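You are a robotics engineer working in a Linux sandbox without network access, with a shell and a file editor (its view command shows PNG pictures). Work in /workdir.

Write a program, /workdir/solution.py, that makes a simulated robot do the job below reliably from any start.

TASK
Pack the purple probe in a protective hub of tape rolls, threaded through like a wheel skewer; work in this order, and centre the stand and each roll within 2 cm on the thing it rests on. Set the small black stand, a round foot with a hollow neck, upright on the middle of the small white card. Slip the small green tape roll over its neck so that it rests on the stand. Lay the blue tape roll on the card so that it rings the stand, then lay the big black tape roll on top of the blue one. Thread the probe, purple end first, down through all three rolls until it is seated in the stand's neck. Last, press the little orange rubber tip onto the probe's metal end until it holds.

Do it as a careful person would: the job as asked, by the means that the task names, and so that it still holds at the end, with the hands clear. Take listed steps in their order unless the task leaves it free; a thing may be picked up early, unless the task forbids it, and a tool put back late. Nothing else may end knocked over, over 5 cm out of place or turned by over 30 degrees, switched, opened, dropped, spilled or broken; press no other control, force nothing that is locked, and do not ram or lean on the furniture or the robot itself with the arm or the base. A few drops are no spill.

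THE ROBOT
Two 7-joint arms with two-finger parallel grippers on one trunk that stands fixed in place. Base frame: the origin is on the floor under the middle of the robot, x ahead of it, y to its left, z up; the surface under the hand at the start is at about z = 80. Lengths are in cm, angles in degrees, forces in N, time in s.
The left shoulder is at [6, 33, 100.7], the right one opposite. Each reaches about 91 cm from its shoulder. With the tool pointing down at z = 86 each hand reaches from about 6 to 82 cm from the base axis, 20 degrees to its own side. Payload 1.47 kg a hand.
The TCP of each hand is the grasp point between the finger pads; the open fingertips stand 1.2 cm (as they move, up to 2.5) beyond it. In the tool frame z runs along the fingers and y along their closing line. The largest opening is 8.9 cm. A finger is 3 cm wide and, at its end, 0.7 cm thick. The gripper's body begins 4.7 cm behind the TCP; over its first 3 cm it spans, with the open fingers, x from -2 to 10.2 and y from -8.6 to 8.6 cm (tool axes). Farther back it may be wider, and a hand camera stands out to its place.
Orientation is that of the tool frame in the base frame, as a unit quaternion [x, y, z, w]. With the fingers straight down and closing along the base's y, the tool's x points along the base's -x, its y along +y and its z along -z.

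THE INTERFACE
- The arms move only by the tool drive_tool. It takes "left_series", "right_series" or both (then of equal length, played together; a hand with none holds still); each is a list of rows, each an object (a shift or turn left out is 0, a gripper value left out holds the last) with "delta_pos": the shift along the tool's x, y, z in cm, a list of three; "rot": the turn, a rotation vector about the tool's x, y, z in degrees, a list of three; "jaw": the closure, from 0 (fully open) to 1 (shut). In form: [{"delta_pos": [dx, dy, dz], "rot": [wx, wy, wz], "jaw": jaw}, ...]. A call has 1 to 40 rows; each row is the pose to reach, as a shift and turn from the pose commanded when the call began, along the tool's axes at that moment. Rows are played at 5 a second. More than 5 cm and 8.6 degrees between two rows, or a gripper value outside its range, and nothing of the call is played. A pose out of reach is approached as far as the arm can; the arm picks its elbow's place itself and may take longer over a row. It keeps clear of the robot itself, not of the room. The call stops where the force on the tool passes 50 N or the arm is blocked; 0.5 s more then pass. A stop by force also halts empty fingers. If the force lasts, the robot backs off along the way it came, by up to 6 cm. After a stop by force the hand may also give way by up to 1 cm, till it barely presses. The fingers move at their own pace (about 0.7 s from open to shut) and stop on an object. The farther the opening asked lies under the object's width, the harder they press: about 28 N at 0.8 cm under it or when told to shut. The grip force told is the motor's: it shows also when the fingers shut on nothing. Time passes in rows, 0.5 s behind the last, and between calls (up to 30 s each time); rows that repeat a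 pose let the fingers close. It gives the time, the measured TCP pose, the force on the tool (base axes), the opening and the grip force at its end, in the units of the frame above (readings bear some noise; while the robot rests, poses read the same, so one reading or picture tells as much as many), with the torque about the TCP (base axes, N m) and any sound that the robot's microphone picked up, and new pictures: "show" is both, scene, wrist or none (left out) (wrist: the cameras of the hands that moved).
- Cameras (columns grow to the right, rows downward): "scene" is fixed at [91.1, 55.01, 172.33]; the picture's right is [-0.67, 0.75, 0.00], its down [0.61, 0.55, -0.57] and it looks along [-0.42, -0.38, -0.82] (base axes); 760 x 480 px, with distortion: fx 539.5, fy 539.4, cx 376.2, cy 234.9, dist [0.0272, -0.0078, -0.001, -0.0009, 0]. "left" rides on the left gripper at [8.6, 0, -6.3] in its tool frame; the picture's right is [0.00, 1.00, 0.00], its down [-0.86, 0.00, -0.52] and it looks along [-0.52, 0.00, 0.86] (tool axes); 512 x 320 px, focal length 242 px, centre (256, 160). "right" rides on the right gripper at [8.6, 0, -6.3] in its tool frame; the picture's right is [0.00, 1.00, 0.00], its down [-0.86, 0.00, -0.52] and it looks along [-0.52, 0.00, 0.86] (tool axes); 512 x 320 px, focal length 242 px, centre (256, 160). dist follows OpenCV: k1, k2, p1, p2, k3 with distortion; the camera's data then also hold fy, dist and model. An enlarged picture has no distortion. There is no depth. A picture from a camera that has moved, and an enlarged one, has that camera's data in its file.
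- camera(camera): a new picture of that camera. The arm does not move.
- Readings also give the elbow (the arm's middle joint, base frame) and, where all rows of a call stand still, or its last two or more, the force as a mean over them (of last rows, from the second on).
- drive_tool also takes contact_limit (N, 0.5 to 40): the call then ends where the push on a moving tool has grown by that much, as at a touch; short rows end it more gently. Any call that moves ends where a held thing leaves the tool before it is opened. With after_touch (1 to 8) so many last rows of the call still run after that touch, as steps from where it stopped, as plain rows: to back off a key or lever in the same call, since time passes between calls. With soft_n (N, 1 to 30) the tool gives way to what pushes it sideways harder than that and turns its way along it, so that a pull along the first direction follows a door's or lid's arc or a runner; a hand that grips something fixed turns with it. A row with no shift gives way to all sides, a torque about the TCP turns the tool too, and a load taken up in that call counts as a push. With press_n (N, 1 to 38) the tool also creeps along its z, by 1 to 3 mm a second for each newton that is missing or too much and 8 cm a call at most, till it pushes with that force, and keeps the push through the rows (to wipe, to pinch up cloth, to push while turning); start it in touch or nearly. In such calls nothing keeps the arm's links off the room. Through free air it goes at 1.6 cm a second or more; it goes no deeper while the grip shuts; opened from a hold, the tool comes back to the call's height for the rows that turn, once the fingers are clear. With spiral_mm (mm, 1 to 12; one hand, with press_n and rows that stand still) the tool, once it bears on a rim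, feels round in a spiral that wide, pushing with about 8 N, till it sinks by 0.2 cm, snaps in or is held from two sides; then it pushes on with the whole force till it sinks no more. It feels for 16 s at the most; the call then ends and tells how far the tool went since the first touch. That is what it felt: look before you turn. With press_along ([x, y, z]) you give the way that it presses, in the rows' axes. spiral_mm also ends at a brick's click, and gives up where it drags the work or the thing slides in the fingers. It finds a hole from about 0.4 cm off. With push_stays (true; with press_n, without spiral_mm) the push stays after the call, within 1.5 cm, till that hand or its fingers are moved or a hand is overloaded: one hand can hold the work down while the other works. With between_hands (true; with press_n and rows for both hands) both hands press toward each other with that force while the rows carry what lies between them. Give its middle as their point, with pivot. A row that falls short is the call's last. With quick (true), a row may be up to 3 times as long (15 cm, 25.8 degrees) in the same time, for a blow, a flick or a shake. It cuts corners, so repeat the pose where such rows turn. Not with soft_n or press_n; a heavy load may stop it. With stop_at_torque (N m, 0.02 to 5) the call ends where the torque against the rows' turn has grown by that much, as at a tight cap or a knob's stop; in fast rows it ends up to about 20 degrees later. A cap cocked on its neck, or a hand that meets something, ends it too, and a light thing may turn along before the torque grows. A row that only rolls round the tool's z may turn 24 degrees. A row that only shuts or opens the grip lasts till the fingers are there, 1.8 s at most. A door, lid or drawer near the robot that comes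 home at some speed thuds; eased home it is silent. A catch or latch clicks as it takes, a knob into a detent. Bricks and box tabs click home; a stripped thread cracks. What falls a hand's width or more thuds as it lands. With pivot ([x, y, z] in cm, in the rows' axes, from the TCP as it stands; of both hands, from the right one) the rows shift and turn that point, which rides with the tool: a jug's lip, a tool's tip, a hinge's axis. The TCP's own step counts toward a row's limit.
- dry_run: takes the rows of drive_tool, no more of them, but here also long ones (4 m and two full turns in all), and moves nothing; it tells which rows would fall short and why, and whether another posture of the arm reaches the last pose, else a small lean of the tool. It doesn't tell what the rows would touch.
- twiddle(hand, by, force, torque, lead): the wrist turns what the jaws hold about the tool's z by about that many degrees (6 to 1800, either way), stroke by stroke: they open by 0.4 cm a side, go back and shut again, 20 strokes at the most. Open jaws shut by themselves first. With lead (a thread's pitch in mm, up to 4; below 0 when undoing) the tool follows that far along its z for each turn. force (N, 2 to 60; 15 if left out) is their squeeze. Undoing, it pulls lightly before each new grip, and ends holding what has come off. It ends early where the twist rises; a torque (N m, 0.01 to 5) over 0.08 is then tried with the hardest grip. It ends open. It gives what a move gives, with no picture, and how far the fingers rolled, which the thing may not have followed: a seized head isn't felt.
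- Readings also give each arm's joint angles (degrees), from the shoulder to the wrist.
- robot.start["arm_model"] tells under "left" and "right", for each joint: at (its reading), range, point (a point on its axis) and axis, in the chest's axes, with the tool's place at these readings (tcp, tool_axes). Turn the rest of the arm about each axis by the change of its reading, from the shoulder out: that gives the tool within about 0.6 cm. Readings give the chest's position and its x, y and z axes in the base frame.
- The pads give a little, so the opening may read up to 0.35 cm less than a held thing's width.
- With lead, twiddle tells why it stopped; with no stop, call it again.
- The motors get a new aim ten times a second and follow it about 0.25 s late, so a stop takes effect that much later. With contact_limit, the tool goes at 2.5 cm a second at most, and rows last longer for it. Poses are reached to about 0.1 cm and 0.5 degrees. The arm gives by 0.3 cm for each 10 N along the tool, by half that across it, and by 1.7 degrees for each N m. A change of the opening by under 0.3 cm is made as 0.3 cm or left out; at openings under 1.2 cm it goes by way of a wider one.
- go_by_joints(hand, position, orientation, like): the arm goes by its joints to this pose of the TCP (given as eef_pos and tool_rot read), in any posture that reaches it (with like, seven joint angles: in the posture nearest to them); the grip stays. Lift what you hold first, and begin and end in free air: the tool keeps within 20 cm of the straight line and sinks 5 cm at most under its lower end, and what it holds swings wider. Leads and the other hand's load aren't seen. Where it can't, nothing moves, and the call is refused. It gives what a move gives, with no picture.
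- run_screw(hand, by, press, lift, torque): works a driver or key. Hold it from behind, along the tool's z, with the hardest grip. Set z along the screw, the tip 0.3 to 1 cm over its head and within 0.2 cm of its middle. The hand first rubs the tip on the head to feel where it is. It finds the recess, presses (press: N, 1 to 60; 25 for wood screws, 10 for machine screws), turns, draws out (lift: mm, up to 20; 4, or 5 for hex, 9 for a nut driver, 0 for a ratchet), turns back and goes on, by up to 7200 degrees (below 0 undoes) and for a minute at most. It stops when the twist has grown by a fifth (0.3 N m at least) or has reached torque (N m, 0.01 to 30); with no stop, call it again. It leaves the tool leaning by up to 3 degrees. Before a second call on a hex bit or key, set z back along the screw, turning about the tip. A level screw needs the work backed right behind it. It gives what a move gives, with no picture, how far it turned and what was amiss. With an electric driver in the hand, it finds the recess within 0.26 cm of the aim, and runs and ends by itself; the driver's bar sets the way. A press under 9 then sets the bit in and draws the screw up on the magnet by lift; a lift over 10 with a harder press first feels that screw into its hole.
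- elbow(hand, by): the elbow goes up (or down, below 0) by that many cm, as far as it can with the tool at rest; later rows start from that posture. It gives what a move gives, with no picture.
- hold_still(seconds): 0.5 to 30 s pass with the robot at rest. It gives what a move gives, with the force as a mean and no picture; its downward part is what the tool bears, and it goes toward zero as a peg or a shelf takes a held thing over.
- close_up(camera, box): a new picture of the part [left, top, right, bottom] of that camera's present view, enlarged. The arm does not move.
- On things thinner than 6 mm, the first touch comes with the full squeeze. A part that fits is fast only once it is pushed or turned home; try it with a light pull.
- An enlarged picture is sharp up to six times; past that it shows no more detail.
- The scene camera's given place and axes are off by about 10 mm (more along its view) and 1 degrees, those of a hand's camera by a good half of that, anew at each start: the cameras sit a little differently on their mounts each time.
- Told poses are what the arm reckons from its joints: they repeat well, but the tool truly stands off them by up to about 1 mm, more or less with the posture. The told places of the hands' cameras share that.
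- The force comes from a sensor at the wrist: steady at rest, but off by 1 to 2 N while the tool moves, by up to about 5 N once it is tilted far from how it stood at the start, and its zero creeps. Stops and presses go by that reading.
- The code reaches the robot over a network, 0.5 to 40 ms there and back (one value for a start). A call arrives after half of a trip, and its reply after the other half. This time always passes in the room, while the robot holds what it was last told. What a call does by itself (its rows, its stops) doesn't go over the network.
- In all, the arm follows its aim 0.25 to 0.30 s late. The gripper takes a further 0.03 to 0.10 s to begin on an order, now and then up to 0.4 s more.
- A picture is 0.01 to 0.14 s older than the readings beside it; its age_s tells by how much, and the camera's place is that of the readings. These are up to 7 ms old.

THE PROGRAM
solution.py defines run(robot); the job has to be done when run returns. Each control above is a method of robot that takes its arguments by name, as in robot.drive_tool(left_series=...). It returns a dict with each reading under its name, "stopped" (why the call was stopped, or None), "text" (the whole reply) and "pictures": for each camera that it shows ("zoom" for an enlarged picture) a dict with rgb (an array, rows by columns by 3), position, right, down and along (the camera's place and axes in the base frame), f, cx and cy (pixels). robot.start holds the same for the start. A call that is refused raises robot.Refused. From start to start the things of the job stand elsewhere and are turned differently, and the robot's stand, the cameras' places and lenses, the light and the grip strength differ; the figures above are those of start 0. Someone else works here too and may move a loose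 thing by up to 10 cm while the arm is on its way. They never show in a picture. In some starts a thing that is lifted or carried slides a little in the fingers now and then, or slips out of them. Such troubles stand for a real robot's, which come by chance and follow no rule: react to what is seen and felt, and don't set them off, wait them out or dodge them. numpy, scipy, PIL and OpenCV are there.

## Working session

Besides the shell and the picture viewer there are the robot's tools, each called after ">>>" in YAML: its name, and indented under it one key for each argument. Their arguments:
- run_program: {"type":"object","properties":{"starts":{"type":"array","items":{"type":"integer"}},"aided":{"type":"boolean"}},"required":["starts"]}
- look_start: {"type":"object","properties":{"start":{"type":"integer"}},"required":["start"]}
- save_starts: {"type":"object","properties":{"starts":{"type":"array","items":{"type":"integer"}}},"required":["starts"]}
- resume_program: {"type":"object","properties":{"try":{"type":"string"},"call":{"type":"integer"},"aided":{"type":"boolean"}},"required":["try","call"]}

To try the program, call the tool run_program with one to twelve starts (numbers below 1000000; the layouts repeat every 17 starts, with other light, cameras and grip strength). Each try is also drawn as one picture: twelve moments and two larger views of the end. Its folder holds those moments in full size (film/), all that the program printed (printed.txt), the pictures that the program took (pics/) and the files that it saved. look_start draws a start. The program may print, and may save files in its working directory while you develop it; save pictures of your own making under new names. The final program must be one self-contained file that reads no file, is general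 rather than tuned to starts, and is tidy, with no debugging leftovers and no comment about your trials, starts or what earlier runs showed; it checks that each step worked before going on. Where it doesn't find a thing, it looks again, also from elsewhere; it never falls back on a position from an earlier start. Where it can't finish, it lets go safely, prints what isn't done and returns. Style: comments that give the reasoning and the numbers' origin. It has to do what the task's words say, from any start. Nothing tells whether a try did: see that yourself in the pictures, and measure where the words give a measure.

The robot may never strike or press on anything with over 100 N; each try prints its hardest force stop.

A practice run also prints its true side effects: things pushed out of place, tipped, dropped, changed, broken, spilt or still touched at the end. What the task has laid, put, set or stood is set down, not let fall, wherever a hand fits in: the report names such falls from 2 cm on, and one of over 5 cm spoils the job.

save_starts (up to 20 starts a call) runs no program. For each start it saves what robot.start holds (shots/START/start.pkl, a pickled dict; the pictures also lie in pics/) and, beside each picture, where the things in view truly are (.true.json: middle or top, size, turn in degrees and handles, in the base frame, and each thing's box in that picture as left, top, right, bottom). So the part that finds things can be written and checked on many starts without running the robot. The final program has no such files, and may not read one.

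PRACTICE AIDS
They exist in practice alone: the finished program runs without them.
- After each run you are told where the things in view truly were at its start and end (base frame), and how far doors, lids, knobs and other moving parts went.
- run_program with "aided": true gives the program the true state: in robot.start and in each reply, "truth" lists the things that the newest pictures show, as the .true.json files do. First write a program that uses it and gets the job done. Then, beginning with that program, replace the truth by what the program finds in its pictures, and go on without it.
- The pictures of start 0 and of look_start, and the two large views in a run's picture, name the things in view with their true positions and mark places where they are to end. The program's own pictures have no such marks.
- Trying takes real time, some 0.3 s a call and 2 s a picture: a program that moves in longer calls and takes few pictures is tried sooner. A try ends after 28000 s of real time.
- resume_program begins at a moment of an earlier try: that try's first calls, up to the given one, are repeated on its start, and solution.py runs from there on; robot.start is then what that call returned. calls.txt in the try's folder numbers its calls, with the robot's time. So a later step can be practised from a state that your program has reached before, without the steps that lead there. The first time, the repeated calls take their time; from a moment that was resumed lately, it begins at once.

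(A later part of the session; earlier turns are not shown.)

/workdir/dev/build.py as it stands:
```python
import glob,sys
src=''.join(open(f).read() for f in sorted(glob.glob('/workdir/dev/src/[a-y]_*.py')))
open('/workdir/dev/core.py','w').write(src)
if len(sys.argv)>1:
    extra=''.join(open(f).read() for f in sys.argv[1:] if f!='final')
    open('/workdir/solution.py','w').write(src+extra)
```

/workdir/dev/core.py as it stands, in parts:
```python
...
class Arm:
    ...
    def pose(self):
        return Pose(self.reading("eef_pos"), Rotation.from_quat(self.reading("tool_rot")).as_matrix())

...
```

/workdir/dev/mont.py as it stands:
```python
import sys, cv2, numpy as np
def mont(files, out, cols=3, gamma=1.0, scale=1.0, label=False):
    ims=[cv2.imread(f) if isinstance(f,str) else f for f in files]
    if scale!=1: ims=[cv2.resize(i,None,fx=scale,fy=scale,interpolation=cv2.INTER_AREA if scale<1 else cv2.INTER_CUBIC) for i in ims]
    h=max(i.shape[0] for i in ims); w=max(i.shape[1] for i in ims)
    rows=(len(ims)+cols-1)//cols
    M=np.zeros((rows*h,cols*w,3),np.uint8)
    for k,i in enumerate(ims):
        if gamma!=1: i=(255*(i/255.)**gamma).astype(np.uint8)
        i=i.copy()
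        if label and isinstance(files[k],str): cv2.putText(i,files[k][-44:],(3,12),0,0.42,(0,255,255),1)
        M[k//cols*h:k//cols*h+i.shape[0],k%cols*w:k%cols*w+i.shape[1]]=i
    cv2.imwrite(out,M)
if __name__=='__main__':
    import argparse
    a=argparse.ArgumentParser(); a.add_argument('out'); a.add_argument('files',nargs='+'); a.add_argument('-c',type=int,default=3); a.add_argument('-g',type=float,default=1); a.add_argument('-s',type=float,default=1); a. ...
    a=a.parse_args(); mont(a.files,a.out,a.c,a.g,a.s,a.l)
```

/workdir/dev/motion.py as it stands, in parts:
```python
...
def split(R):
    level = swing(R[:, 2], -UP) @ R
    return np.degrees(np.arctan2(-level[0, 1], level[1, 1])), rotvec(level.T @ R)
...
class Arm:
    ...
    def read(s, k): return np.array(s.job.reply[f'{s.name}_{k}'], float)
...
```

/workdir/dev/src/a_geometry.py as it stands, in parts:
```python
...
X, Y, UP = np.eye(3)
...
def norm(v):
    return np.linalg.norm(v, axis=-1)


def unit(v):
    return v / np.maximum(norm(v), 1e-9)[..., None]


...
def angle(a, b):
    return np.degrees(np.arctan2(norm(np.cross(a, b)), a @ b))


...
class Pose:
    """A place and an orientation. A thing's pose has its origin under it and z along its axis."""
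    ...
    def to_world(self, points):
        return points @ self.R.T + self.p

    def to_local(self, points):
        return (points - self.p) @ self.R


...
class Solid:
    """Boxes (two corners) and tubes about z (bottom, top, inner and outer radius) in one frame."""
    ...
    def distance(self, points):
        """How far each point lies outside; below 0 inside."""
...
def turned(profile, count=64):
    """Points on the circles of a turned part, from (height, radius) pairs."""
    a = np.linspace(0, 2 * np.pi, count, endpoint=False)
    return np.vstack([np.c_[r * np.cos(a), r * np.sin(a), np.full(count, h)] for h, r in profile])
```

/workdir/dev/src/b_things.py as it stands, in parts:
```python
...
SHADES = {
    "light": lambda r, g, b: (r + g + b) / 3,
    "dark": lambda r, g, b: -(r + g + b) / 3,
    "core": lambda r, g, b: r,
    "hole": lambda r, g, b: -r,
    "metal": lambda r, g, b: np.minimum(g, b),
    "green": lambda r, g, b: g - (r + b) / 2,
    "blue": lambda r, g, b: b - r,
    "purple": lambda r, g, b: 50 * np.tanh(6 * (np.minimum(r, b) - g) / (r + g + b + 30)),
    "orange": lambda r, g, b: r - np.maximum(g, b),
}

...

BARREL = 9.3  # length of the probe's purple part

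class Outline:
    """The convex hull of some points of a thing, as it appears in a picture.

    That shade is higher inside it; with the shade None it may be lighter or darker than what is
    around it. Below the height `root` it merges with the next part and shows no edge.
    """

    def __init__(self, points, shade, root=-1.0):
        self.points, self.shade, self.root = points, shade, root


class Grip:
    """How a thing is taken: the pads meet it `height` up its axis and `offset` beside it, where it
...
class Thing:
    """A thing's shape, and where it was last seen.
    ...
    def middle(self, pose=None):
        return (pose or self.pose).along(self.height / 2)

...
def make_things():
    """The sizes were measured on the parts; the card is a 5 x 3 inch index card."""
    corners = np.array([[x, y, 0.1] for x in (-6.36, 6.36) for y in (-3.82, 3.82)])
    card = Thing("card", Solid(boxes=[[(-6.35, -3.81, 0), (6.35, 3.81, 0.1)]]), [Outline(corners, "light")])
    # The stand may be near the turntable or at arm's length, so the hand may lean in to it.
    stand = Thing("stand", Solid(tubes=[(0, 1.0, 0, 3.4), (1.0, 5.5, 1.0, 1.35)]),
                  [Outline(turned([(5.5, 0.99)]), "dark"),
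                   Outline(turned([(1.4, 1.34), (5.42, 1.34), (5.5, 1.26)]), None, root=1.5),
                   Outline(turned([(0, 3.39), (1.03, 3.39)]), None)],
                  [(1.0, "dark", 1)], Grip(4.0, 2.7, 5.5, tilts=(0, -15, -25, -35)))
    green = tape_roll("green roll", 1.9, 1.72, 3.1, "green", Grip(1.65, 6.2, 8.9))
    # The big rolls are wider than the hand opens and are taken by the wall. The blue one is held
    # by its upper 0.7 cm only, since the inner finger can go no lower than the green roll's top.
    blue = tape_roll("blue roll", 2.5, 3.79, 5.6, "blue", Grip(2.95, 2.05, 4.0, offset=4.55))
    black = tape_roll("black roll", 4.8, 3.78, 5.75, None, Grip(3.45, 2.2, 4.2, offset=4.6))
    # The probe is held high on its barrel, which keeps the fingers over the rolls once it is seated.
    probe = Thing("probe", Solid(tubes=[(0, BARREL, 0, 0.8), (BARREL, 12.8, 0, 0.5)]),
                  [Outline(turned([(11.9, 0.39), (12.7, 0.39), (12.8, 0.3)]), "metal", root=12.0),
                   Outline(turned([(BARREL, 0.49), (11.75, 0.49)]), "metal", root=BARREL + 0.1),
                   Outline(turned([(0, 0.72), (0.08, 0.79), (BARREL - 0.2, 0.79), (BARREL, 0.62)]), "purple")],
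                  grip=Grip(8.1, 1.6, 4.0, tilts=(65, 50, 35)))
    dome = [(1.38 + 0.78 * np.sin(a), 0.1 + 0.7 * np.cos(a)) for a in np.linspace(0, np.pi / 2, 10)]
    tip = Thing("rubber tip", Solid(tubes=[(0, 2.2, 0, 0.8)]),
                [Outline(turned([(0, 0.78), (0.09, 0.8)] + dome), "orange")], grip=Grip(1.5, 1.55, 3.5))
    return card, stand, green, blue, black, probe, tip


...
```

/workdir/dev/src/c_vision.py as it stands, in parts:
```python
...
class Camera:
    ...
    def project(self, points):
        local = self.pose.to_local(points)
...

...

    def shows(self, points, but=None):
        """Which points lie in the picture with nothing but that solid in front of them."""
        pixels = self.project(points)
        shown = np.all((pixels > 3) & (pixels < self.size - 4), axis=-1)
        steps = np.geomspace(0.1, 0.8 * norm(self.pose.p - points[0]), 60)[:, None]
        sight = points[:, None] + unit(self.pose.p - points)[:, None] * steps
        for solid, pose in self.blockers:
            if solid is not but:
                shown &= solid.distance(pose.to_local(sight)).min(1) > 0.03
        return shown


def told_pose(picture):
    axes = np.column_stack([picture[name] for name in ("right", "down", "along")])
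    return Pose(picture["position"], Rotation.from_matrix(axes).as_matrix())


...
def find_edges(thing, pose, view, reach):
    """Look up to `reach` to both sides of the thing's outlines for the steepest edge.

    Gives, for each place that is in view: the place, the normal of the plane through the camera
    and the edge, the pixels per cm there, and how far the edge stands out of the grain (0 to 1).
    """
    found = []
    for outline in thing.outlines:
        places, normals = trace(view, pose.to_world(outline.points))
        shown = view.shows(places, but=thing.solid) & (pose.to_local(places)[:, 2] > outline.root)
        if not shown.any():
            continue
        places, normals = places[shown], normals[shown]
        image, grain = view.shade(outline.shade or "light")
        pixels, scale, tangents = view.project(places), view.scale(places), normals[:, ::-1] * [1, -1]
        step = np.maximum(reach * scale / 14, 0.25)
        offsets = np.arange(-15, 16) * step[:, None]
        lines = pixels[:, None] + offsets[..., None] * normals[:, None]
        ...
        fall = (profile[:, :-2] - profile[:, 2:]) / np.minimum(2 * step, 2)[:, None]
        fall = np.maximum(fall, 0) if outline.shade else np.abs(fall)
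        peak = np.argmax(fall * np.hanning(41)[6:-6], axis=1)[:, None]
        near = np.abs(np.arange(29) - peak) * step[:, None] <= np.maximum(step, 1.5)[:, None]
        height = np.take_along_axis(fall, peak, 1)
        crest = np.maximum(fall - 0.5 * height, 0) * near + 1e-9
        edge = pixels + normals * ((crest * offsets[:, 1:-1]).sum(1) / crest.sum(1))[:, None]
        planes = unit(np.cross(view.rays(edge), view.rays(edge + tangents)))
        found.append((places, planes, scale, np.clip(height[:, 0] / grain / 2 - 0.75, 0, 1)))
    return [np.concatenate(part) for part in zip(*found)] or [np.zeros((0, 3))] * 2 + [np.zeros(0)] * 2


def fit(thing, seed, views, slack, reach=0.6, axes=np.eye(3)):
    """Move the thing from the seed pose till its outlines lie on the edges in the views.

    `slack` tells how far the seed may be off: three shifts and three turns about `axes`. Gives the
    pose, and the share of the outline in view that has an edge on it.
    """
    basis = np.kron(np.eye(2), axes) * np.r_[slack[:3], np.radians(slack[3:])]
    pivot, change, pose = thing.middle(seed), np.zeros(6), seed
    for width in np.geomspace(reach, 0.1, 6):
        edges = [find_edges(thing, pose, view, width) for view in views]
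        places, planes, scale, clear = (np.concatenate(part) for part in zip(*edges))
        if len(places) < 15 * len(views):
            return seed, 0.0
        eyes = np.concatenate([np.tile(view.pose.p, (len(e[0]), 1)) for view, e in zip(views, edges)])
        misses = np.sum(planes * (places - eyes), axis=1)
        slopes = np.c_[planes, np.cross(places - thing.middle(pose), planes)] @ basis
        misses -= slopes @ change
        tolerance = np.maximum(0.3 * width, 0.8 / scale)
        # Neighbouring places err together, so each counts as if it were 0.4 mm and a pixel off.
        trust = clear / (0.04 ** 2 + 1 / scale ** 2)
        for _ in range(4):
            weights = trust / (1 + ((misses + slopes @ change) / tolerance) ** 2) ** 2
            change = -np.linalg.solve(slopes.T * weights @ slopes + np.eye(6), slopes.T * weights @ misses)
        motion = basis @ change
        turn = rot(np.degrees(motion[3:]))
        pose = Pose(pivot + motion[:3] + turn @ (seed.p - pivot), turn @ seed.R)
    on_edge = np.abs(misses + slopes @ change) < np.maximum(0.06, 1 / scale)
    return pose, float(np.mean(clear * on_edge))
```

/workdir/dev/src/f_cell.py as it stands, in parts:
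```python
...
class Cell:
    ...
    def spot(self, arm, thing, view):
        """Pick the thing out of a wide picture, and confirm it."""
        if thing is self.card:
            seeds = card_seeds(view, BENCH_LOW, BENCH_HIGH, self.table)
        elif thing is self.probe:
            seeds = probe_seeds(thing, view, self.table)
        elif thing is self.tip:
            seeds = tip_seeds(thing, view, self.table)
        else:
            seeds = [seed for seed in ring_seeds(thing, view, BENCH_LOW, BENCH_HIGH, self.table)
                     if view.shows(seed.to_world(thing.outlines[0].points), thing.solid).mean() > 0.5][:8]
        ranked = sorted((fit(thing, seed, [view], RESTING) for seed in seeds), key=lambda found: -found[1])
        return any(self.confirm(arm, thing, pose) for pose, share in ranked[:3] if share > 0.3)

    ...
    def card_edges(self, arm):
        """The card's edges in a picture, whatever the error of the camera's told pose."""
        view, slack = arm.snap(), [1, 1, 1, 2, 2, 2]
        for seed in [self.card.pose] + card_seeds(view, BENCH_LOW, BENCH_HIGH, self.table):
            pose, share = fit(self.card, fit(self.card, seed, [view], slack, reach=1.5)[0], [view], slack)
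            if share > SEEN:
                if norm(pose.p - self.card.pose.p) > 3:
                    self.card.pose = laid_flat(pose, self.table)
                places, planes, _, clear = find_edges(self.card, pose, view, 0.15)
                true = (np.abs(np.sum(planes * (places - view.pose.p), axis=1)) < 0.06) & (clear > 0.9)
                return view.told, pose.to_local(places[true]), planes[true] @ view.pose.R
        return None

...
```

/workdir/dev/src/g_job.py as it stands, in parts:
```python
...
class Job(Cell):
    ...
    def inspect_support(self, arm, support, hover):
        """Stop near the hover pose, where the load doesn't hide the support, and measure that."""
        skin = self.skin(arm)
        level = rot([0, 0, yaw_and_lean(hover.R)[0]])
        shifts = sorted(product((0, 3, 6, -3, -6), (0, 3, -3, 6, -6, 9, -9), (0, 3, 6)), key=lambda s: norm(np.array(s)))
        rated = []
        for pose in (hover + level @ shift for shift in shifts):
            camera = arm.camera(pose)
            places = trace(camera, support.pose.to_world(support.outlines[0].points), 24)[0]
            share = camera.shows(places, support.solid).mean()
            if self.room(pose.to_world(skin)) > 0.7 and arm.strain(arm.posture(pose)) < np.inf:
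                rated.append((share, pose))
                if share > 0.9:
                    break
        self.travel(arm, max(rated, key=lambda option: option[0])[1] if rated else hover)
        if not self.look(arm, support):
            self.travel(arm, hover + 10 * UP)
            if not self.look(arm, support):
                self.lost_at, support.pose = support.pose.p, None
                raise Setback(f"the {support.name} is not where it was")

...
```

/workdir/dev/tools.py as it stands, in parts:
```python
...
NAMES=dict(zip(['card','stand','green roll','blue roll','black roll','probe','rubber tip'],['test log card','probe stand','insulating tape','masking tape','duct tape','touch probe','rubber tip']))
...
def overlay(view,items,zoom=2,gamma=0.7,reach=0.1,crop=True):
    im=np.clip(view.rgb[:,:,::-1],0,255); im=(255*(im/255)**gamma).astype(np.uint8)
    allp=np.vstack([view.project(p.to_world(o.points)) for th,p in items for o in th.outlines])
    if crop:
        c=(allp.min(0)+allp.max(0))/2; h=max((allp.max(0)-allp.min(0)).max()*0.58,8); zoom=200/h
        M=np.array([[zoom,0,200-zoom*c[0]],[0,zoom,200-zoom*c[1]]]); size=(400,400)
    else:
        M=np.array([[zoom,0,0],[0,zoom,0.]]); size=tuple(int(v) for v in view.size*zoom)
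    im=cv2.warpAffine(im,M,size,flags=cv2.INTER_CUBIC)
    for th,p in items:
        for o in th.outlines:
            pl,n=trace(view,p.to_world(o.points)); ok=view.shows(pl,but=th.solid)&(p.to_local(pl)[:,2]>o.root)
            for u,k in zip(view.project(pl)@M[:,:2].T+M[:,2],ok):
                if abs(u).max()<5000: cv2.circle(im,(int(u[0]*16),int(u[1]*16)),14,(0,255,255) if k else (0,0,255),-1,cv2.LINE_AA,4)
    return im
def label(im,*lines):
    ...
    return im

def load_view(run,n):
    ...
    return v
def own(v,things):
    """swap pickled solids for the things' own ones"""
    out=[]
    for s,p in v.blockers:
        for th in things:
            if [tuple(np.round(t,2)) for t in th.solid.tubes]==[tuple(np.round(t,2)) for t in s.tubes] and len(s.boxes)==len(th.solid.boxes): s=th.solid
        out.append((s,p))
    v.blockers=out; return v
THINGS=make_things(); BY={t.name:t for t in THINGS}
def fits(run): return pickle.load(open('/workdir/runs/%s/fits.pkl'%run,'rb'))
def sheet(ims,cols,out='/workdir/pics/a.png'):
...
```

View /workdir/pics/a.png

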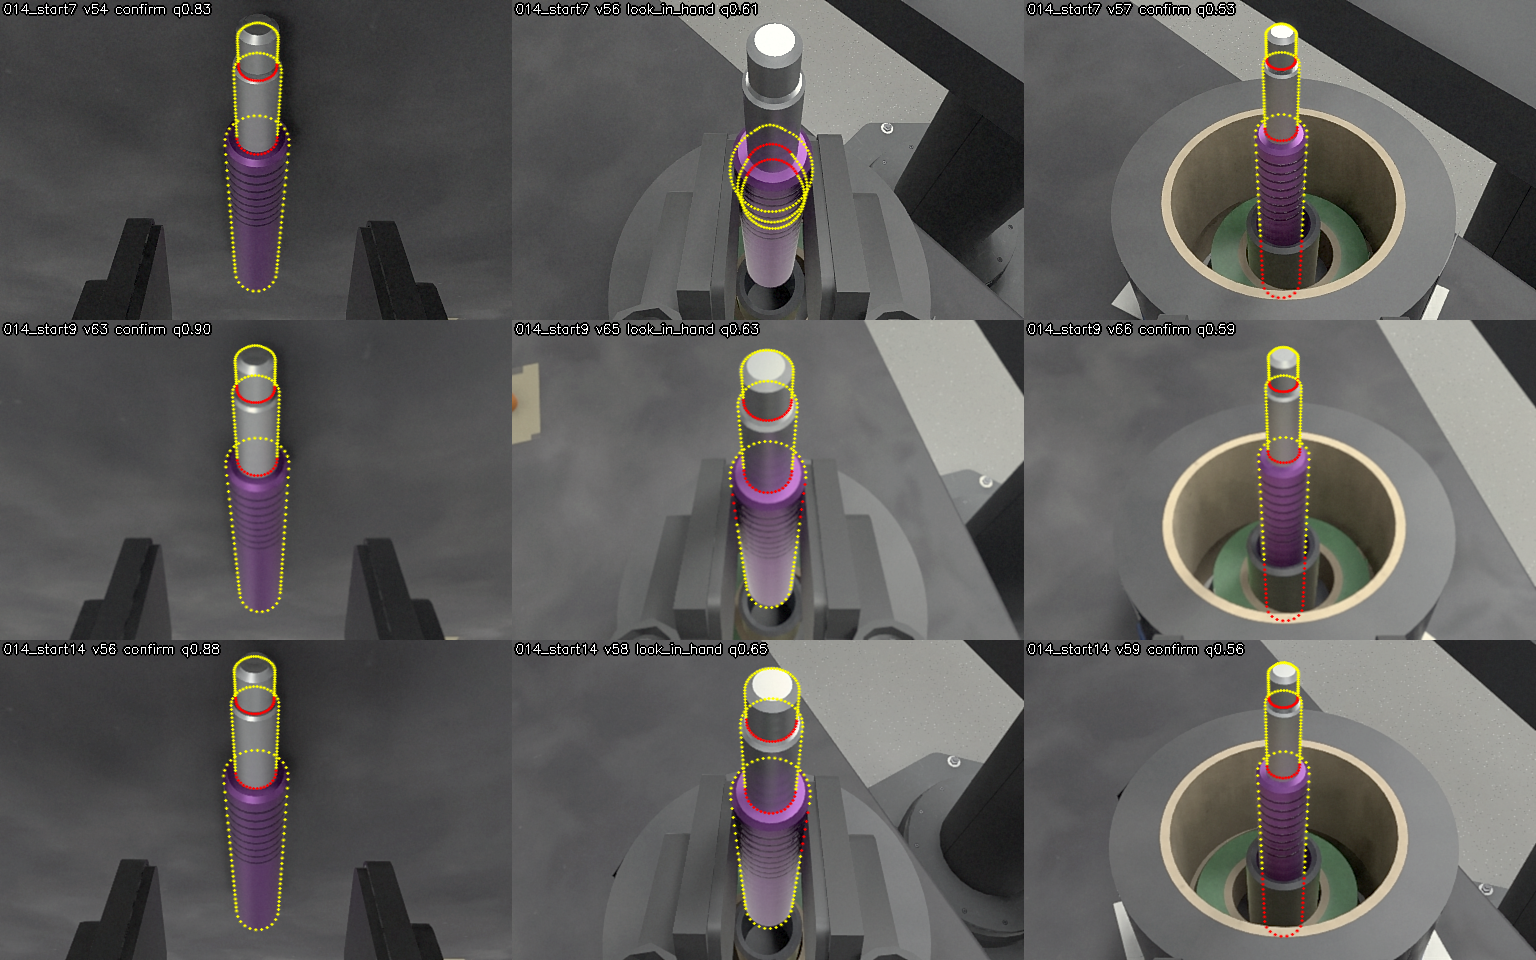

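```bash
cd /workdir; python3 - <<'EOF'
p='dev/src/b_things.py'; s=open(p).read()
s=s.replace('''    "metal": lambda r, g, b: np.minimum(g, b),
''','')
s=s.replace('''    "orange": lambda r, g, b: r - np.maximum(g, b),
}''','''    "bare": lambda r, g, b: -SHADES["purple"](r, g, b),
    "orange": lambda r, g, b: r - np.maximum(g, b),
}''')
s=s.replace('''    around it. Below the height `root` it merges with the next part and shows no edge.
    """

    def __init__(self, points, shade, root=-1.0):
        self.points, self.shade, self.root = points, shade, root''','''    around it. Below the height `root` it merges with the next part and shows no edge. An outline
    that is often faint has a `weight` under 1.
    """

    def __init__(self, points, shade, root=-1.0, weight=1.0):
        self.points, self.shade, self.root, self.weight = points, shade, root, weight''')
a=s.index('    probe = Thing('); b=s.index('                  grip=Grip(8.1')
s=s[:a]+'''    probe = Thing("probe", Solid(tubes=[(0, BARREL, 0, 0.8), (BARREL, 11.8, 0, 0.5), (11.8, 12.8, 0, 0.4)]),
                  [Outline(turned([(0, 0.72), (0.08, 0.79), (BARREL - 0.2, 0.79), (BARREL, 0.62)]), "purple"),
                   Outline(turned([(BARREL, 0.5)]), "bare", weight=0.5),
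                   Outline(turned([(BARREL, 0.49), (11.75, 0.49), (12.7, 0.39), (12.8, 0.3)]), None,
                           root=BARREL + 0.1, weight=0.4)],
'''+s[b:]
s=s.replace('Solid(tubes=[(0, 2.2, 0, 0.8)])','Solid(tubes=[(0, 1.6, 0, 0.8), (1.6, 2.15, 0, 0.3)])')
open(p,'w').write(s)
p='dev/src/c_vision.py'; s=open(p).read()
a=s.index('    def shows'); b=s.index('def told_pose')
s=s[:a]+'''    def shows(self, points, thing, pose):
        """Which of these points of a thing at that pose lie in the picture with nothing in front."""
        pixels = self.project(points)
        steps = np.geomspace(0.1, 0.8 * norm(self.pose.p - points[0]), 60)[:, None]
        sight = points[:, None] + unit(self.pose.p - points)[:, None] * steps
        shown = np.all((pixels > 3) & (pixels < self.size - 4), axis=-1)
        shown &= thing.solid.distance(pose.to_local(sight)).min(1) > -0.06
        for solid, place in self.blockers:
            if solid is not thing.solid:
                shown &= solid.distance(place.to_local(sight)).min(1) > 0.03
        return shown


'''+s[b:]
s=s.replace("view.shows(places, but=thing.solid)","view.shows(places, thing, pose)")
s=s.replace('''and the edge, the pixels per cm there, and how far the edge stands out of the grain (0 to 1).''','''and the edge, the pixels per cm there, how far the edge stands out of the grain (0 to 1), and
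    the outline's weight.''')
s=s.replace('''        found.append((places, planes, scale, np.clip(height[:, 0] / grain / 2 - 0.75, 0, 1)))''','''        clear = np.clip(height[:, 0] / grain / 2 - 0.75, 0, 1)
        found.append((places, planes, scale, clear, np.full(len(places), outline.weight)))''')
s=s.replace("[np.zeros(0)] * 2","[np.zeros(0)] * 3")
s=s.replace("places, planes, scale, clear = (np","places, planes, scale, clear, weight = (np")
s=s.replace("trust = clear /","trust = weight * clear /")
s=s.replace('''    return pose, float(np.mean(clear * on_edge))''','''    if norm(change) > 4:
        return seed, 0.0
    return pose, float(np.average(clear * on_edge, weights=weight))''')
open(p,'w').write(s)
p='dev/src/f_cell.py'; s=open(p).read()
s=s.replace("view.shows(seed.to_world(thing.outlines[0].points), thing.solid)","view.shows(seed.to_world(thing.outlines[0].points), thing, seed)")
s=s.replace("places, planes, _, clear = find_edges","places, planes, _, clear, _ = find_edges")
open(p,'w').write(s)
p='dev/src/g_job.py'; s=open(p).read()
s=s.replace("camera.shows(places, support.solid)","camera.shows(places, support, support.pose)")
open(p,'w').write(s)
p='dev/tools.py'; s=open(p).read()
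s=s.replace("view.shows(pl,but=th.solid)","view.shows(pl,th,p)")
s=s.replace("if [tuple(np.round(t,2)) for t in th.solid.tubes]==[tuple(np.round(t,2)) for t in s.tubes] and len(s.boxes)==len(th.solid.boxes): s=th.solid",
"if len(s.boxes)==len(th.solid.boxes) and (not s.tubes and not th.solid.tubes or s.tubes and th.solid.tubes and abs(s.tubes[0][1]-th.solid.tubes[0][1])<(0.7 if th.name=='rubber tip' else 0.05) and abs(s.tubes[0][3]-th.solid.tubes[0][3])<0.02): s=th.solid")
open(p,'w').write(s)
EOF
python3 dev/build.py
cat > dev/refit.py <<'EOF'
# refit.py name who run...   : repeat logged fits with the present model
from tools import *
np.set_printoptions(suppress=True,precision=2,linewidth=200,floatmode='fixed',sign=' ')
name,who=sys.argv[1:3]; th=BY[name]; ims=[]
for run in sys.argv[3:]:
    done=set()
    for f in fits(run):
        if f['name']==name and f['who'] in who.split(',') and f['n'] not in done:
            done.add(f['n']); v=own(load_view(run,f['n']),THINGS)
            p,q=fit(th,Pose(*f['seed']),[v],f['slack'],axes=f['axes']); t=v.T.get(NAMES[name])
            print(run,'v%d'%f['n'],f['who'],'old q %.2f'%f['q'],th.middle(Pose(*f['pose']))-t['centre'],'new q %.2f'%q,th.middle(p)-t['centre'],'tilt %.1f/%s'%(angle(p.axis,UP),t['tilt']))
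            ims.append(label(overlay(v,[(th,p)],zoom=1,crop=False),'%s v%d q%.2f'%(run,f['n'],q)))
pickle.dump(ims,open('/tmp/ims.pkl','wb'))
EOF
cd dev; python3 refit.py probe confirm,look_in_hand,measure_probe 012_start11 014_start{7,9,14,2}
```

```text
012_start11 v22 confirm old q 0.96 [ 0.24 -0.36 -0.23] new q 0.92 [ 0.24 -0.37 -0.23] tilt 90.0/90
012_start11 v45 confirm old q 0.87 [ 0.40 -0.06 -0.24] new q 0.97 [ 0.31 -0.06 -0.23] tilt 90.0/90
012_start11 v46 confirm old q 0.83 [ 0.42 -0.07 -0.23] new q 0.96 [ 0.35 -0.07 -0.24] tilt 90.0/90
012_start11 v48 look_in_hand old q 0.70 [ 0.04 -0.15 -0.02] new q 0.93 [ 0.02 -0.24 -0.17] tilt 0.4/0
012_start11 v49 confirm old q 0.69 [-0.07 -0.38 -0.19] new q 0.87 [-0.04 -0.29 -0.19] tilt 0.0/0
012_start11 v52 measure_probe old q 0.61 [-0.19 -0.45 -0.19] new q 0.99 [ 0.05  0.17 -0.19] tilt 0.8/0
012_start11 v55 measure_probe old q 0.47 [-0.27 -0.75 -0.19] new q 0.96 [ 0.04 -0.02 -0.19] tilt 2.0/0
012_start11 v58 measure_probe old q 0.75 [ 0.01 -0.07 -0.19] new q 0.94 [-0.03 -0.24 -0.19] tilt 6.1/0
012_start11 v61 measure_probe old q 0.79 [ 0.07  0.08 -0.18] new q 0.98 [ 0.09  0.11 -0.19] tilt 0.4/0
012_start11 v64 measure_probe old q 0.79 [ 0.06  0.11 -0.18] new q 0.98 [ 0.07  0.13 -0.18] tilt 0.2/0
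012_start11 v69 measure_probe old q 0.76 [ 0.08  0.10 -0.18] new q 0.97 [ 0.06  0.13 -0.18] tilt 0.4/0
012_start11 v72 measure_probe old q 0.76 [ 0.06  0.06 -0.18] new q 0.99 [ 0.06  0.10 -0.18] tilt 0.5/0
012_start11 v75 measure_probe old q 0.77 [ 0.07  0.09 -0.17] new q 0.99 [ 0.07  0.10 -0.18] tilt 0.6/0
012_start11 v81 measure_probe old q 0.70 [ 0.11 -0.23 -0.17] new q 0.98 [ 0.05 -0.12 -0.17] tilt 0.4/0
012_start11 v84 measure_probe old q 0.78 [ 0.03 -0.07 -0.17] new q 0.98 [ 0.05 -0.10 -0.17] tilt 0.8/0
012_start11 v87 measure_probe old q 0.74 [ 0.05 -0.06 -0.16] new q 0.97 [ 0.07 -0.09 -0.17] tilt 0.7/0
014_start7 v27 confirm old q 0.97 [-0.10 -0.42 -0.11] new q 0.98 [-0.10 -0.43 -0.11] tilt 90.0/90
014_start7 v53 confirm old q 0.87 [ 0.43  0.06 -0.11] new q 0.97 [ 0.24  0.06 -0.11] tilt 90.0/90
014_start7 v54 confirm old q 0.83 [ 0.33  0.03 -0.11] new q 0.96 [ 0.22  0.03 -0.11] tilt 90.0/90
014_start7 v56 look_in_hand old q 0.57 [-0.12 -0.15 -0.07] new q 0.90 [-0.13 -0.16 -0.07] tilt 0.7/0
014_start7 v57 confirm old q 0.53 [-0.20 -0.15 -0.08] new q 0.88 [-0.13 -0.08 -0.08] tilt 0.0/0
014_start7 v59 confirm old q 0.39 [-5.53 -5.68 -6.60] new q 0.71 [-5.20 -4.94 -6.60] tilt 90.0/0
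014_start9 v61 confirm old q 0.94 [-0.06  0.19 -0.03] new q 0.96 [-0.06  0.19 -0.03] tilt 90.0/90
014_start9 v62 confirm old q 0.91 [ 0.16  0.03 -0.04] new q 0.95 [ 0.26  0.03 -0.04] tilt 90.0/90
014_start9 v63 confirm old q 0.90 [ 0.16  0.03 -0.04] new q 0.97 [ 0.26  0.03 -0.04] tilt 90.0/90
014_start9 v65 look_in_hand old q 0.63 [ 0.03  0.02 -0.09] new q 0.89 [ 0.01 -0.07 -0.27] tilt 0.9/0
014_start9 v66 confirm old q 0.56 [-0.01  0.00 -0.05] new q 0.90 [ 0.01  0.03 -0.05] tilt 0.0/0
014_start9 v68 confirm old q 0.32 [-1.54 -7.44 -6.53] new q 0.31 [-2.09 -8.46 -6.53] tilt 90.0/0
014_start9 v77 confirm old q 0.59 [ 0.01  7.21 -6.53] new q 0.63 [-0.24  7.16 -6.53] tilt 90.0/0
014_start9 v81 confirm old q 0.53 [-6.76 -7.16 -6.53] new q 0.32 [-5.75 -7.63 -6.53] tilt 90.0/0
014_start14 v34 confirm old q 0.99 [ 0.08 -0.06 -0.08] new q 0.97 [ 0.09 -0.06 -0.08] tilt 90.0/90
014_start14 v55 confirm old q 0.85 [ 0.45  0.06 -0.08] new q 0.95 [ 0.21  0.06 -0.08] tilt 90.0/90
014_start14 v56 confirm old q 0.88 [ 0.19  0.06 -0.08] new q 0.96 [ 0.21  0.06 -0.08] tilt 90.0/90
014_start14 v58 look_in_hand old q 0.65 [-0.10  0.01  0.09] new q 0.90 [-0.15 -0.08 -0.11] tilt 0.6/1
014_start14 v59 confirm old q 0.55 [-0.18 -0.10 -0.07] new q 0.85 [-0.15 -0.06 -0.07] tilt 0.0/0
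014_start14 v61 confirm old q 0.36 [-4.37 -6.13 -6.58] new q 0.45 [-4.20 -6.35 -6.58] tilt 90.0/0
014_start14 v64 confirm old q 0.57 [-4.53  8.27 -6.58] new q 0.56 [-4.51  8.54 -6.58] tilt 90.0/0
014_start14 v71 confirm old q 0.03 [ 0.56  4.89 -6.58] new q 0.00 [ 0.57  4.93 -6.58] tilt 90.0/0
014_start2 v22 confirm old q 0.91 [ 0.20 -0.41  0.01] new q 0.93 [ 0.21 -0.41  0.01] tilt 90.0/90
014_start2 v48 confirm old q 0.83 [ 0.41 -0.03  0.00] new q 0.93 [ 0.13 -0.03  0.00] tilt 90.0/90
014_start2 v49 confirm old q 0.78 [ 0.38 -0.02  0.00] new q 0.97 [ 0.19 -0.03 -0.00] tilt 90.0/90
014_start2 v51 look_in_hand old q 0.66 [ 0.00 -0.10 -0.14] new q 0.86 [ 0.00 -0.10 -0.13] tilt 0.8/0
014_start2 v52 confirm old q 0.73 [-0.06 -0.08 -0.02] new q 0.87 [-0.05 -0.05 -0.02] tilt 0.0/0
```

```bash
cd /workdir/dev; cat > /tmp/a.py <<'EOF'
import sys; sys.path.insert(0,'/workdir/dev')
from tools import *
th=BY['probe']; ims=[]
for run,n in (('014_start2',49),('014_start2',22),('014_start9',65),('014_start2',52),('012_start11',72),('012_start11',84)):
    f=[f for f in fits(run) if f['n']==n][0]; v=own(load_view(run,n),THINGS)
    p,q=fit(th,Pose(*f['seed']),[v],f['slack'],axes=f['axes'])
    big=overlay(v,[(th,p)],zoom=4,crop=False)
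    c=v.project(p.to_world(np.array([[0,0,8.],[0,0,12.8]]))).mean(0)*4
    x0=int(np.clip(c[0]-250,0,2048-500)); y0=int(np.clip(c[1]-380,0,1280-760))
    ims.append(label(big[y0:y0+760,x0:x0+500].copy(),'%s v%d'%(run,n)))
sheet(ims,3)
EOF
python3 /tmp/a.py
```

```text
(no output)
```

View /workdir/pics/a.png

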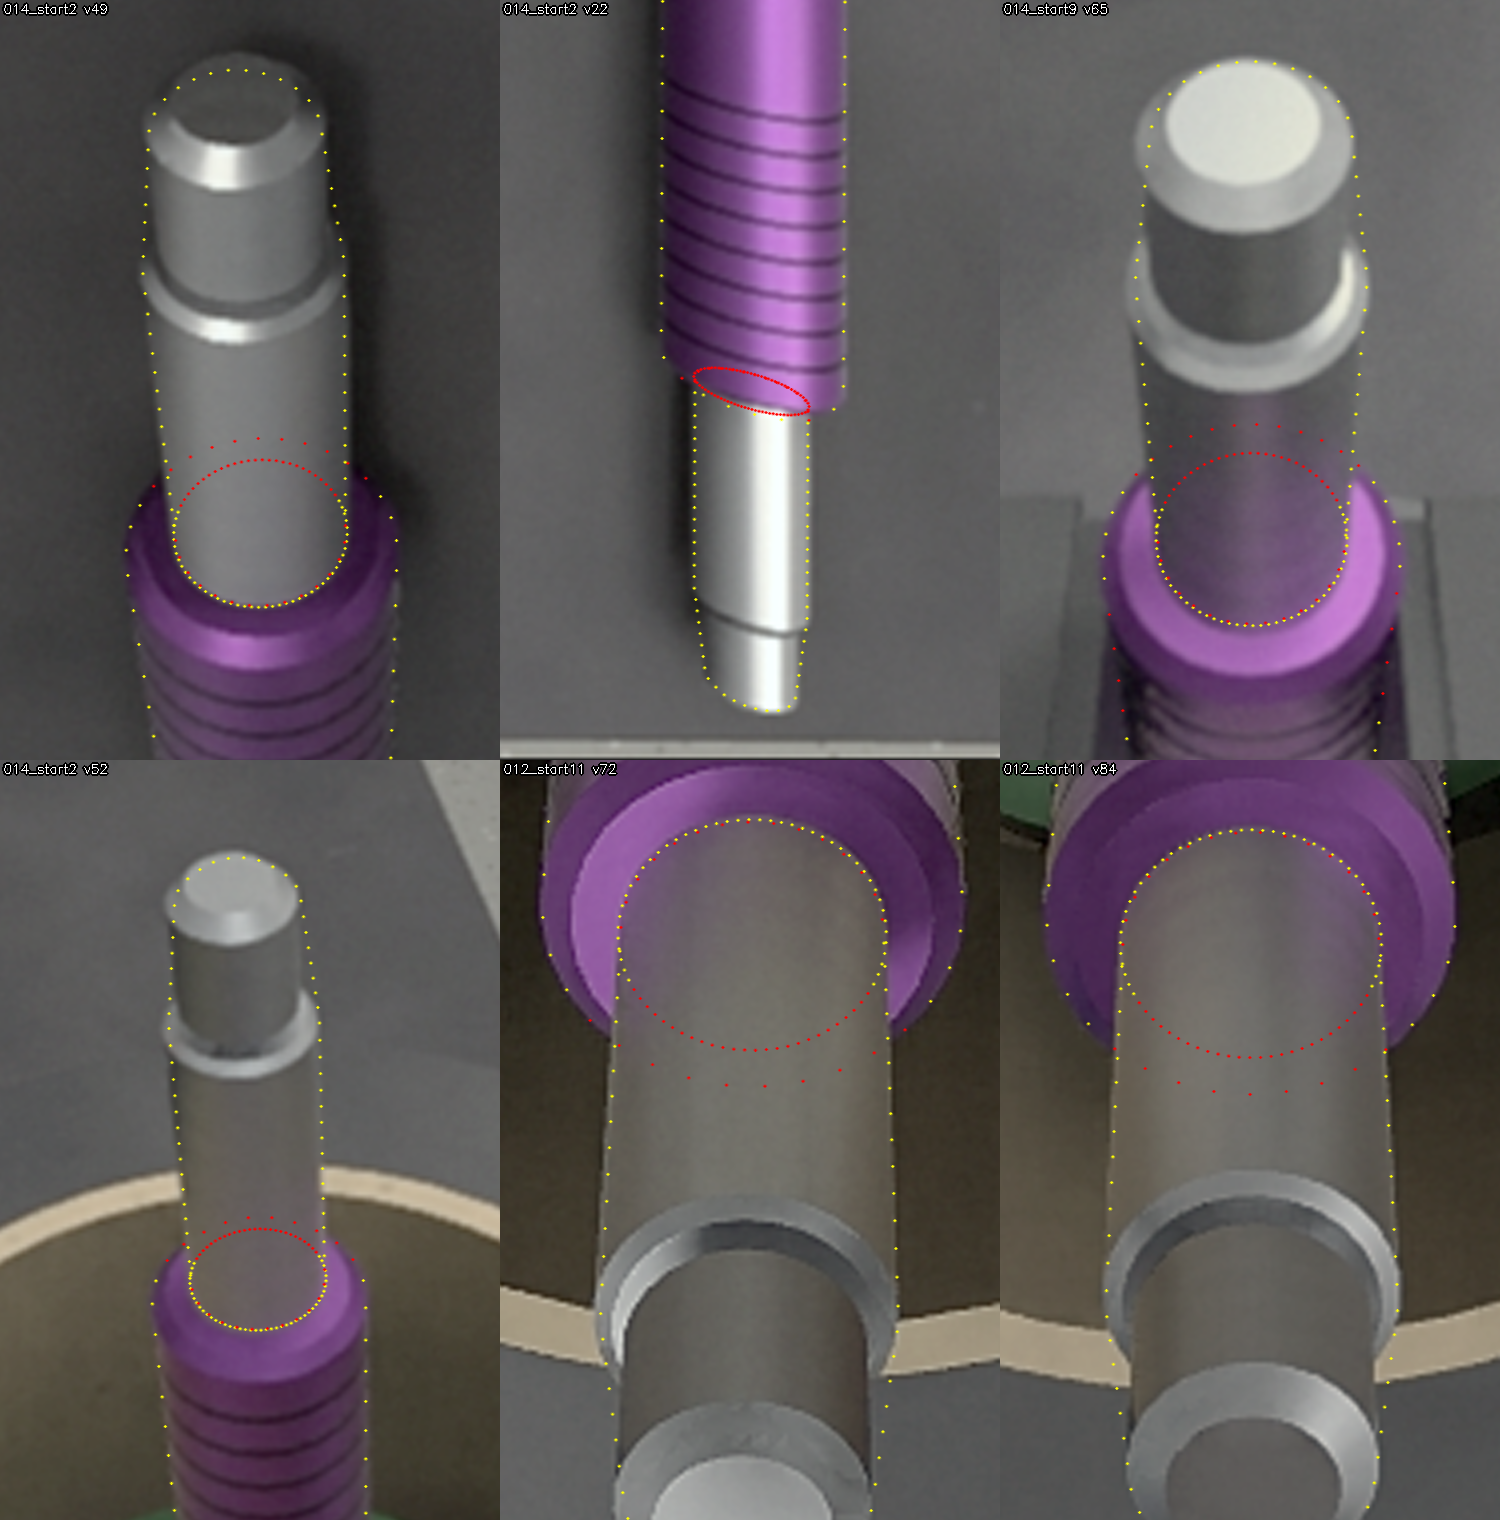

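```bash
cd /workdir; python3 - <<'EOF'
p='dev/src/b_things.py'; s=open(p).read()
s=s.replace('BARREL = 9.3','BARREL = 9.2')
s=s.replace('[(0, 0.72), (0.08, 0.79), (BARREL - 0.2, 0.79), (BARREL, 0.62)]','[(0, 0.72), (0.08, 0.795), (BARREL - 0.15, 0.795), (BARREL, 0.65)]')
s=s.replace('[(BARREL, 0.49), (11.75, 0.49), (12.7, 0.39), (12.8, 0.3)]','[(BARREL, 0.5), (11.75, 0.5), (12.68, 0.4), (12.8, 0.28)]')
open(p,'w').write(s)
EOF
python3 dev/build.py; cd dev; python3 refit.py probe confirm,look_in_hand 014_start{7,9,14,2} | grep -v "90.0/0" | cut -d' ' -f1-3,11-; python3 refit.py stand confirm 014_start{7,9,14,2} | sed 's/confirm//; s/014_//'
```

```text
014_start7 v27 confirm q 0.97 [-0.11 -0.43 -0.10] tilt 90.0/90
014_start7 v53 confirm -0.11] new q 0.00 [-0.10 -0.42 -0.11] tilt 90.0/90
014_start7 v54 confirm -0.11] new q 0.00 [ 0.43  0.06 -0.11] tilt 90.0/90
014_start7 v56 look_in_hand q 0.00 [-0.05 -0.12 -0.34] tilt 0.1/0
014_start7 v57 confirm q 0.00 [-0.11 -0.07 -0.08] tilt 0.0/0
014_start9 v61 confirm new q 1.00 [-0.05  0.19 -0.03] tilt 90.0/90
014_start9 v62 confirm -0.04] new q 0.00 [-0.06  0.19 -0.03] tilt 90.0/90
014_start9 v63 confirm -0.04] new q 0.00 [ 0.16  0.03 -0.04] tilt 90.0/90
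014_start9 v65 look_in_hand -0.09] new q 0.00 [ 0.05  0.11 -0.17] tilt 0.2/0
014_start9 v66 confirm new q 0.00 [ 0.11 -0.04 -0.05] tilt 0.0/0
014_start14 v34 confirm new q 0.96 [ 0.09 -0.06 -0.08] tilt 90.0/90
014_start14 v55 confirm -0.08] new q 0.00 [ 0.08 -0.06 -0.08] tilt 90.0/90
014_start14 v56 confirm -0.08] new q 0.00 [ 0.45  0.06 -0.08] tilt 90.0/90
014_start14 v58 look_in_hand 0.09] new q 0.00 [-0.11 -0.03 -0.18] tilt 0.4/1
014_start14 v59 confirm q 0.00 [-0.04 -0.02 -0.07] tilt 0.0/0
014_start2 v22 confirm 0.01] new q 0.97 [ 0.21 -0.41  0.01] tilt 90.0/90
014_start2 v48 confirm 0.00] new q 0.00 [ 0.20 -0.41  0.01] tilt 90.0/90
014_start2 v49 confirm 0.00] new q 0.00 [ 0.41 -0.03  0.00] tilt 90.0/90
014_start2 v51 look_in_hand new q 0.00 [ 0.07  0.00 -0.38] tilt 0.2/0
014_start2 v52 confirm q 0.00 [-0.11 -0.14 -0.02] tilt 0.0/0
start7 v24  old q 0.89 [ 0.00 -0.02 -0.04] new q 0.89 [ 0.00 -0.02 -0.04] tilt 0.0/0
start7 v34  old q 0.87 [ 0.03  0.02 -0.03] new q 0.89 [ 0.03  0.02 -0.03] tilt 0.0/0
start7 v35  old q 0.80 [ 0.02  0.05 -0.01] new q 0.84 [ 0.02  0.05 -0.01] tilt 0.0/0
start7 v37  old q 0.89 [ 0.00  0.01 -0.05] new q 0.92 [ 0.00  0.01 -0.05] tilt 0.0/0
start7 v40  old q 0.87 [-0.01  0.02 -0.05] new q 0.89 [-0.01  0.02 -0.05] tilt 0.0/0
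start7 v45  old q 0.94 [-0.01  0.04 -0.05] new q 0.94 [-0.01  0.04 -0.05] tilt 0.0/0
start7 v50  old q 0.94 [-0.02 -0.19 -0.04] new q 0.94 [-0.02 -0.19 -0.04] tilt 0.0/0
start7 v55  old q 0.87 [-0.07 -0.16 -0.03] new q 0.87 [-0.07 -0.16 -0.03] tilt 0.0/0
start9 v32  old q 0.28 [-13.74  36.85   0.03] new q 0.27 [-13.75  36.85   0.03] tilt 0.0/0
start9 v36  old q 0.28 [ -6.46 -61.91   0.03] new q 0.28 [ -6.45 -61.91   0.03] tilt 0.0/0
start9 v37  old q 0.17 [-16.67 -46.68   0.03] new q 0.17 [-16.67 -46.68   0.03] tilt 0.0/0
start9 v40  old q 0.90 [ 0.00  0.03  0.03] new q 0.92 [ 0.00  0.03  0.03] tilt 0.0/0
start9 v41  old q 0.79 [ 0.22  0.11  0.05] new q 0.83 [ 0.22  0.11  0.05] tilt 0.0/0
start9 v42  old q 0.75 [ 0.18  0.07  0.07] new q 0.79 [ 0.18  0.07  0.07] tilt 0.0/0
start9 v44  old q 0.90 [ 0.09  0.15 -0.01] new q 0.95 [ 0.09  0.15 -0.01] tilt 0.0/0
start9 v47  old q 0.95 [ 0.02 -0.01 -0.00] new q 0.98 [ 0.02 -0.01 -0.00] tilt 0.0/0
start9 v52  old q 0.90 [-0.01  0.02 -0.00] new q 0.90 [-0.01  0.02 -0.00] tilt 0.0/0
start9 v57  old q 0.96 [ 0.01  0.01 -0.00] new q 0.96 [ 0.01  0.01 -0.00] tilt 0.0/0
start9 v64  old q 0.95 [ 0.01 -0.01  0.00] new q 0.95 [ 0.01 -0.01  0.00] tilt 0.0/0
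start14 v29  old q 0.93 [-0.13  0.04 -0.02] new q 0.96 [-0.13  0.04 -0.02] tilt 0.0/0
start14 v36  old q 0.87 [ 0.00  0.07 -0.02] new q 0.90 [ 0.00  0.07 -0.02] tilt 0.0/0
start14 v37  old q 0.81 [ 0.06  0.07  0.01] new q 0.85 [ 0.06  0.07  0.01] tilt 0.0/0
start14 v39  old q 0.94 [ 0.04  0.08 -0.03] new q 0.97 [ 0.04  0.08 -0.03] tilt 0.0/0
start14 v42  old q 0.88 [-0.02  0.07 -0.03] new q 0.89 [-0.02  0.07 -0.03] tilt 0.0/0
start14 v47  old q 0.93 [-0.04  0.08 -0.04] new q 0.93 [-0.04  0.08 -0.04] tilt 0.0/0
start14 v52  old q 0.93 [ 0.22 -0.09 -0.03] new q 0.93 [ 0.22 -0.09 -0.03] tilt 0.0/0
start14 v57  old q 0.99 [-0.06 -0.07 -0.02] new q 0.99 [-0.06 -0.07 -0.02] tilt 0.0/0
start2 v19  old q 0.57 [-0.00  0.03 -0.03] new q 0.57 [-0.00  0.03 -0.03] tilt 0.0/1
start2 v29  old q 0.87 [-0.02  0.01  0.08] new q 0.90 [-0.02  0.01  0.08] tilt 1.5/1
start2 v30  old q 0.89 [ 0.02  0.06  0.08] new q 0.91 [ 0.02  0.06  0.07] tilt 1.4/1
start2 v32  old q 0.89 [ 0.03 -0.00  0.04] new q 0.94 [ 0.03 -0.00  0.04] tilt 0.0/0
start2 v35  old q 0.83 [ 0.04 -0.02  0.03] new q 0.88 [ 0.04 -0.02  0.03] tilt 0.0/0
start2 v40  old q 0.90 [ 0.02  0.08  0.02] new q 0.90 [ 0.02  0.08  0.02] tilt 0.0/0
start2 v45  old q 0.86 [-0.02  0.18  0.03] new q 0.86 [-0.02  0.18  0.03] tilt 0.0/0
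start2 v50  old q 0.96 [-0.16 -0.12  0.03] new q 0.96 [-0.16 -0.12  0.03] tilt 0.0/0
```

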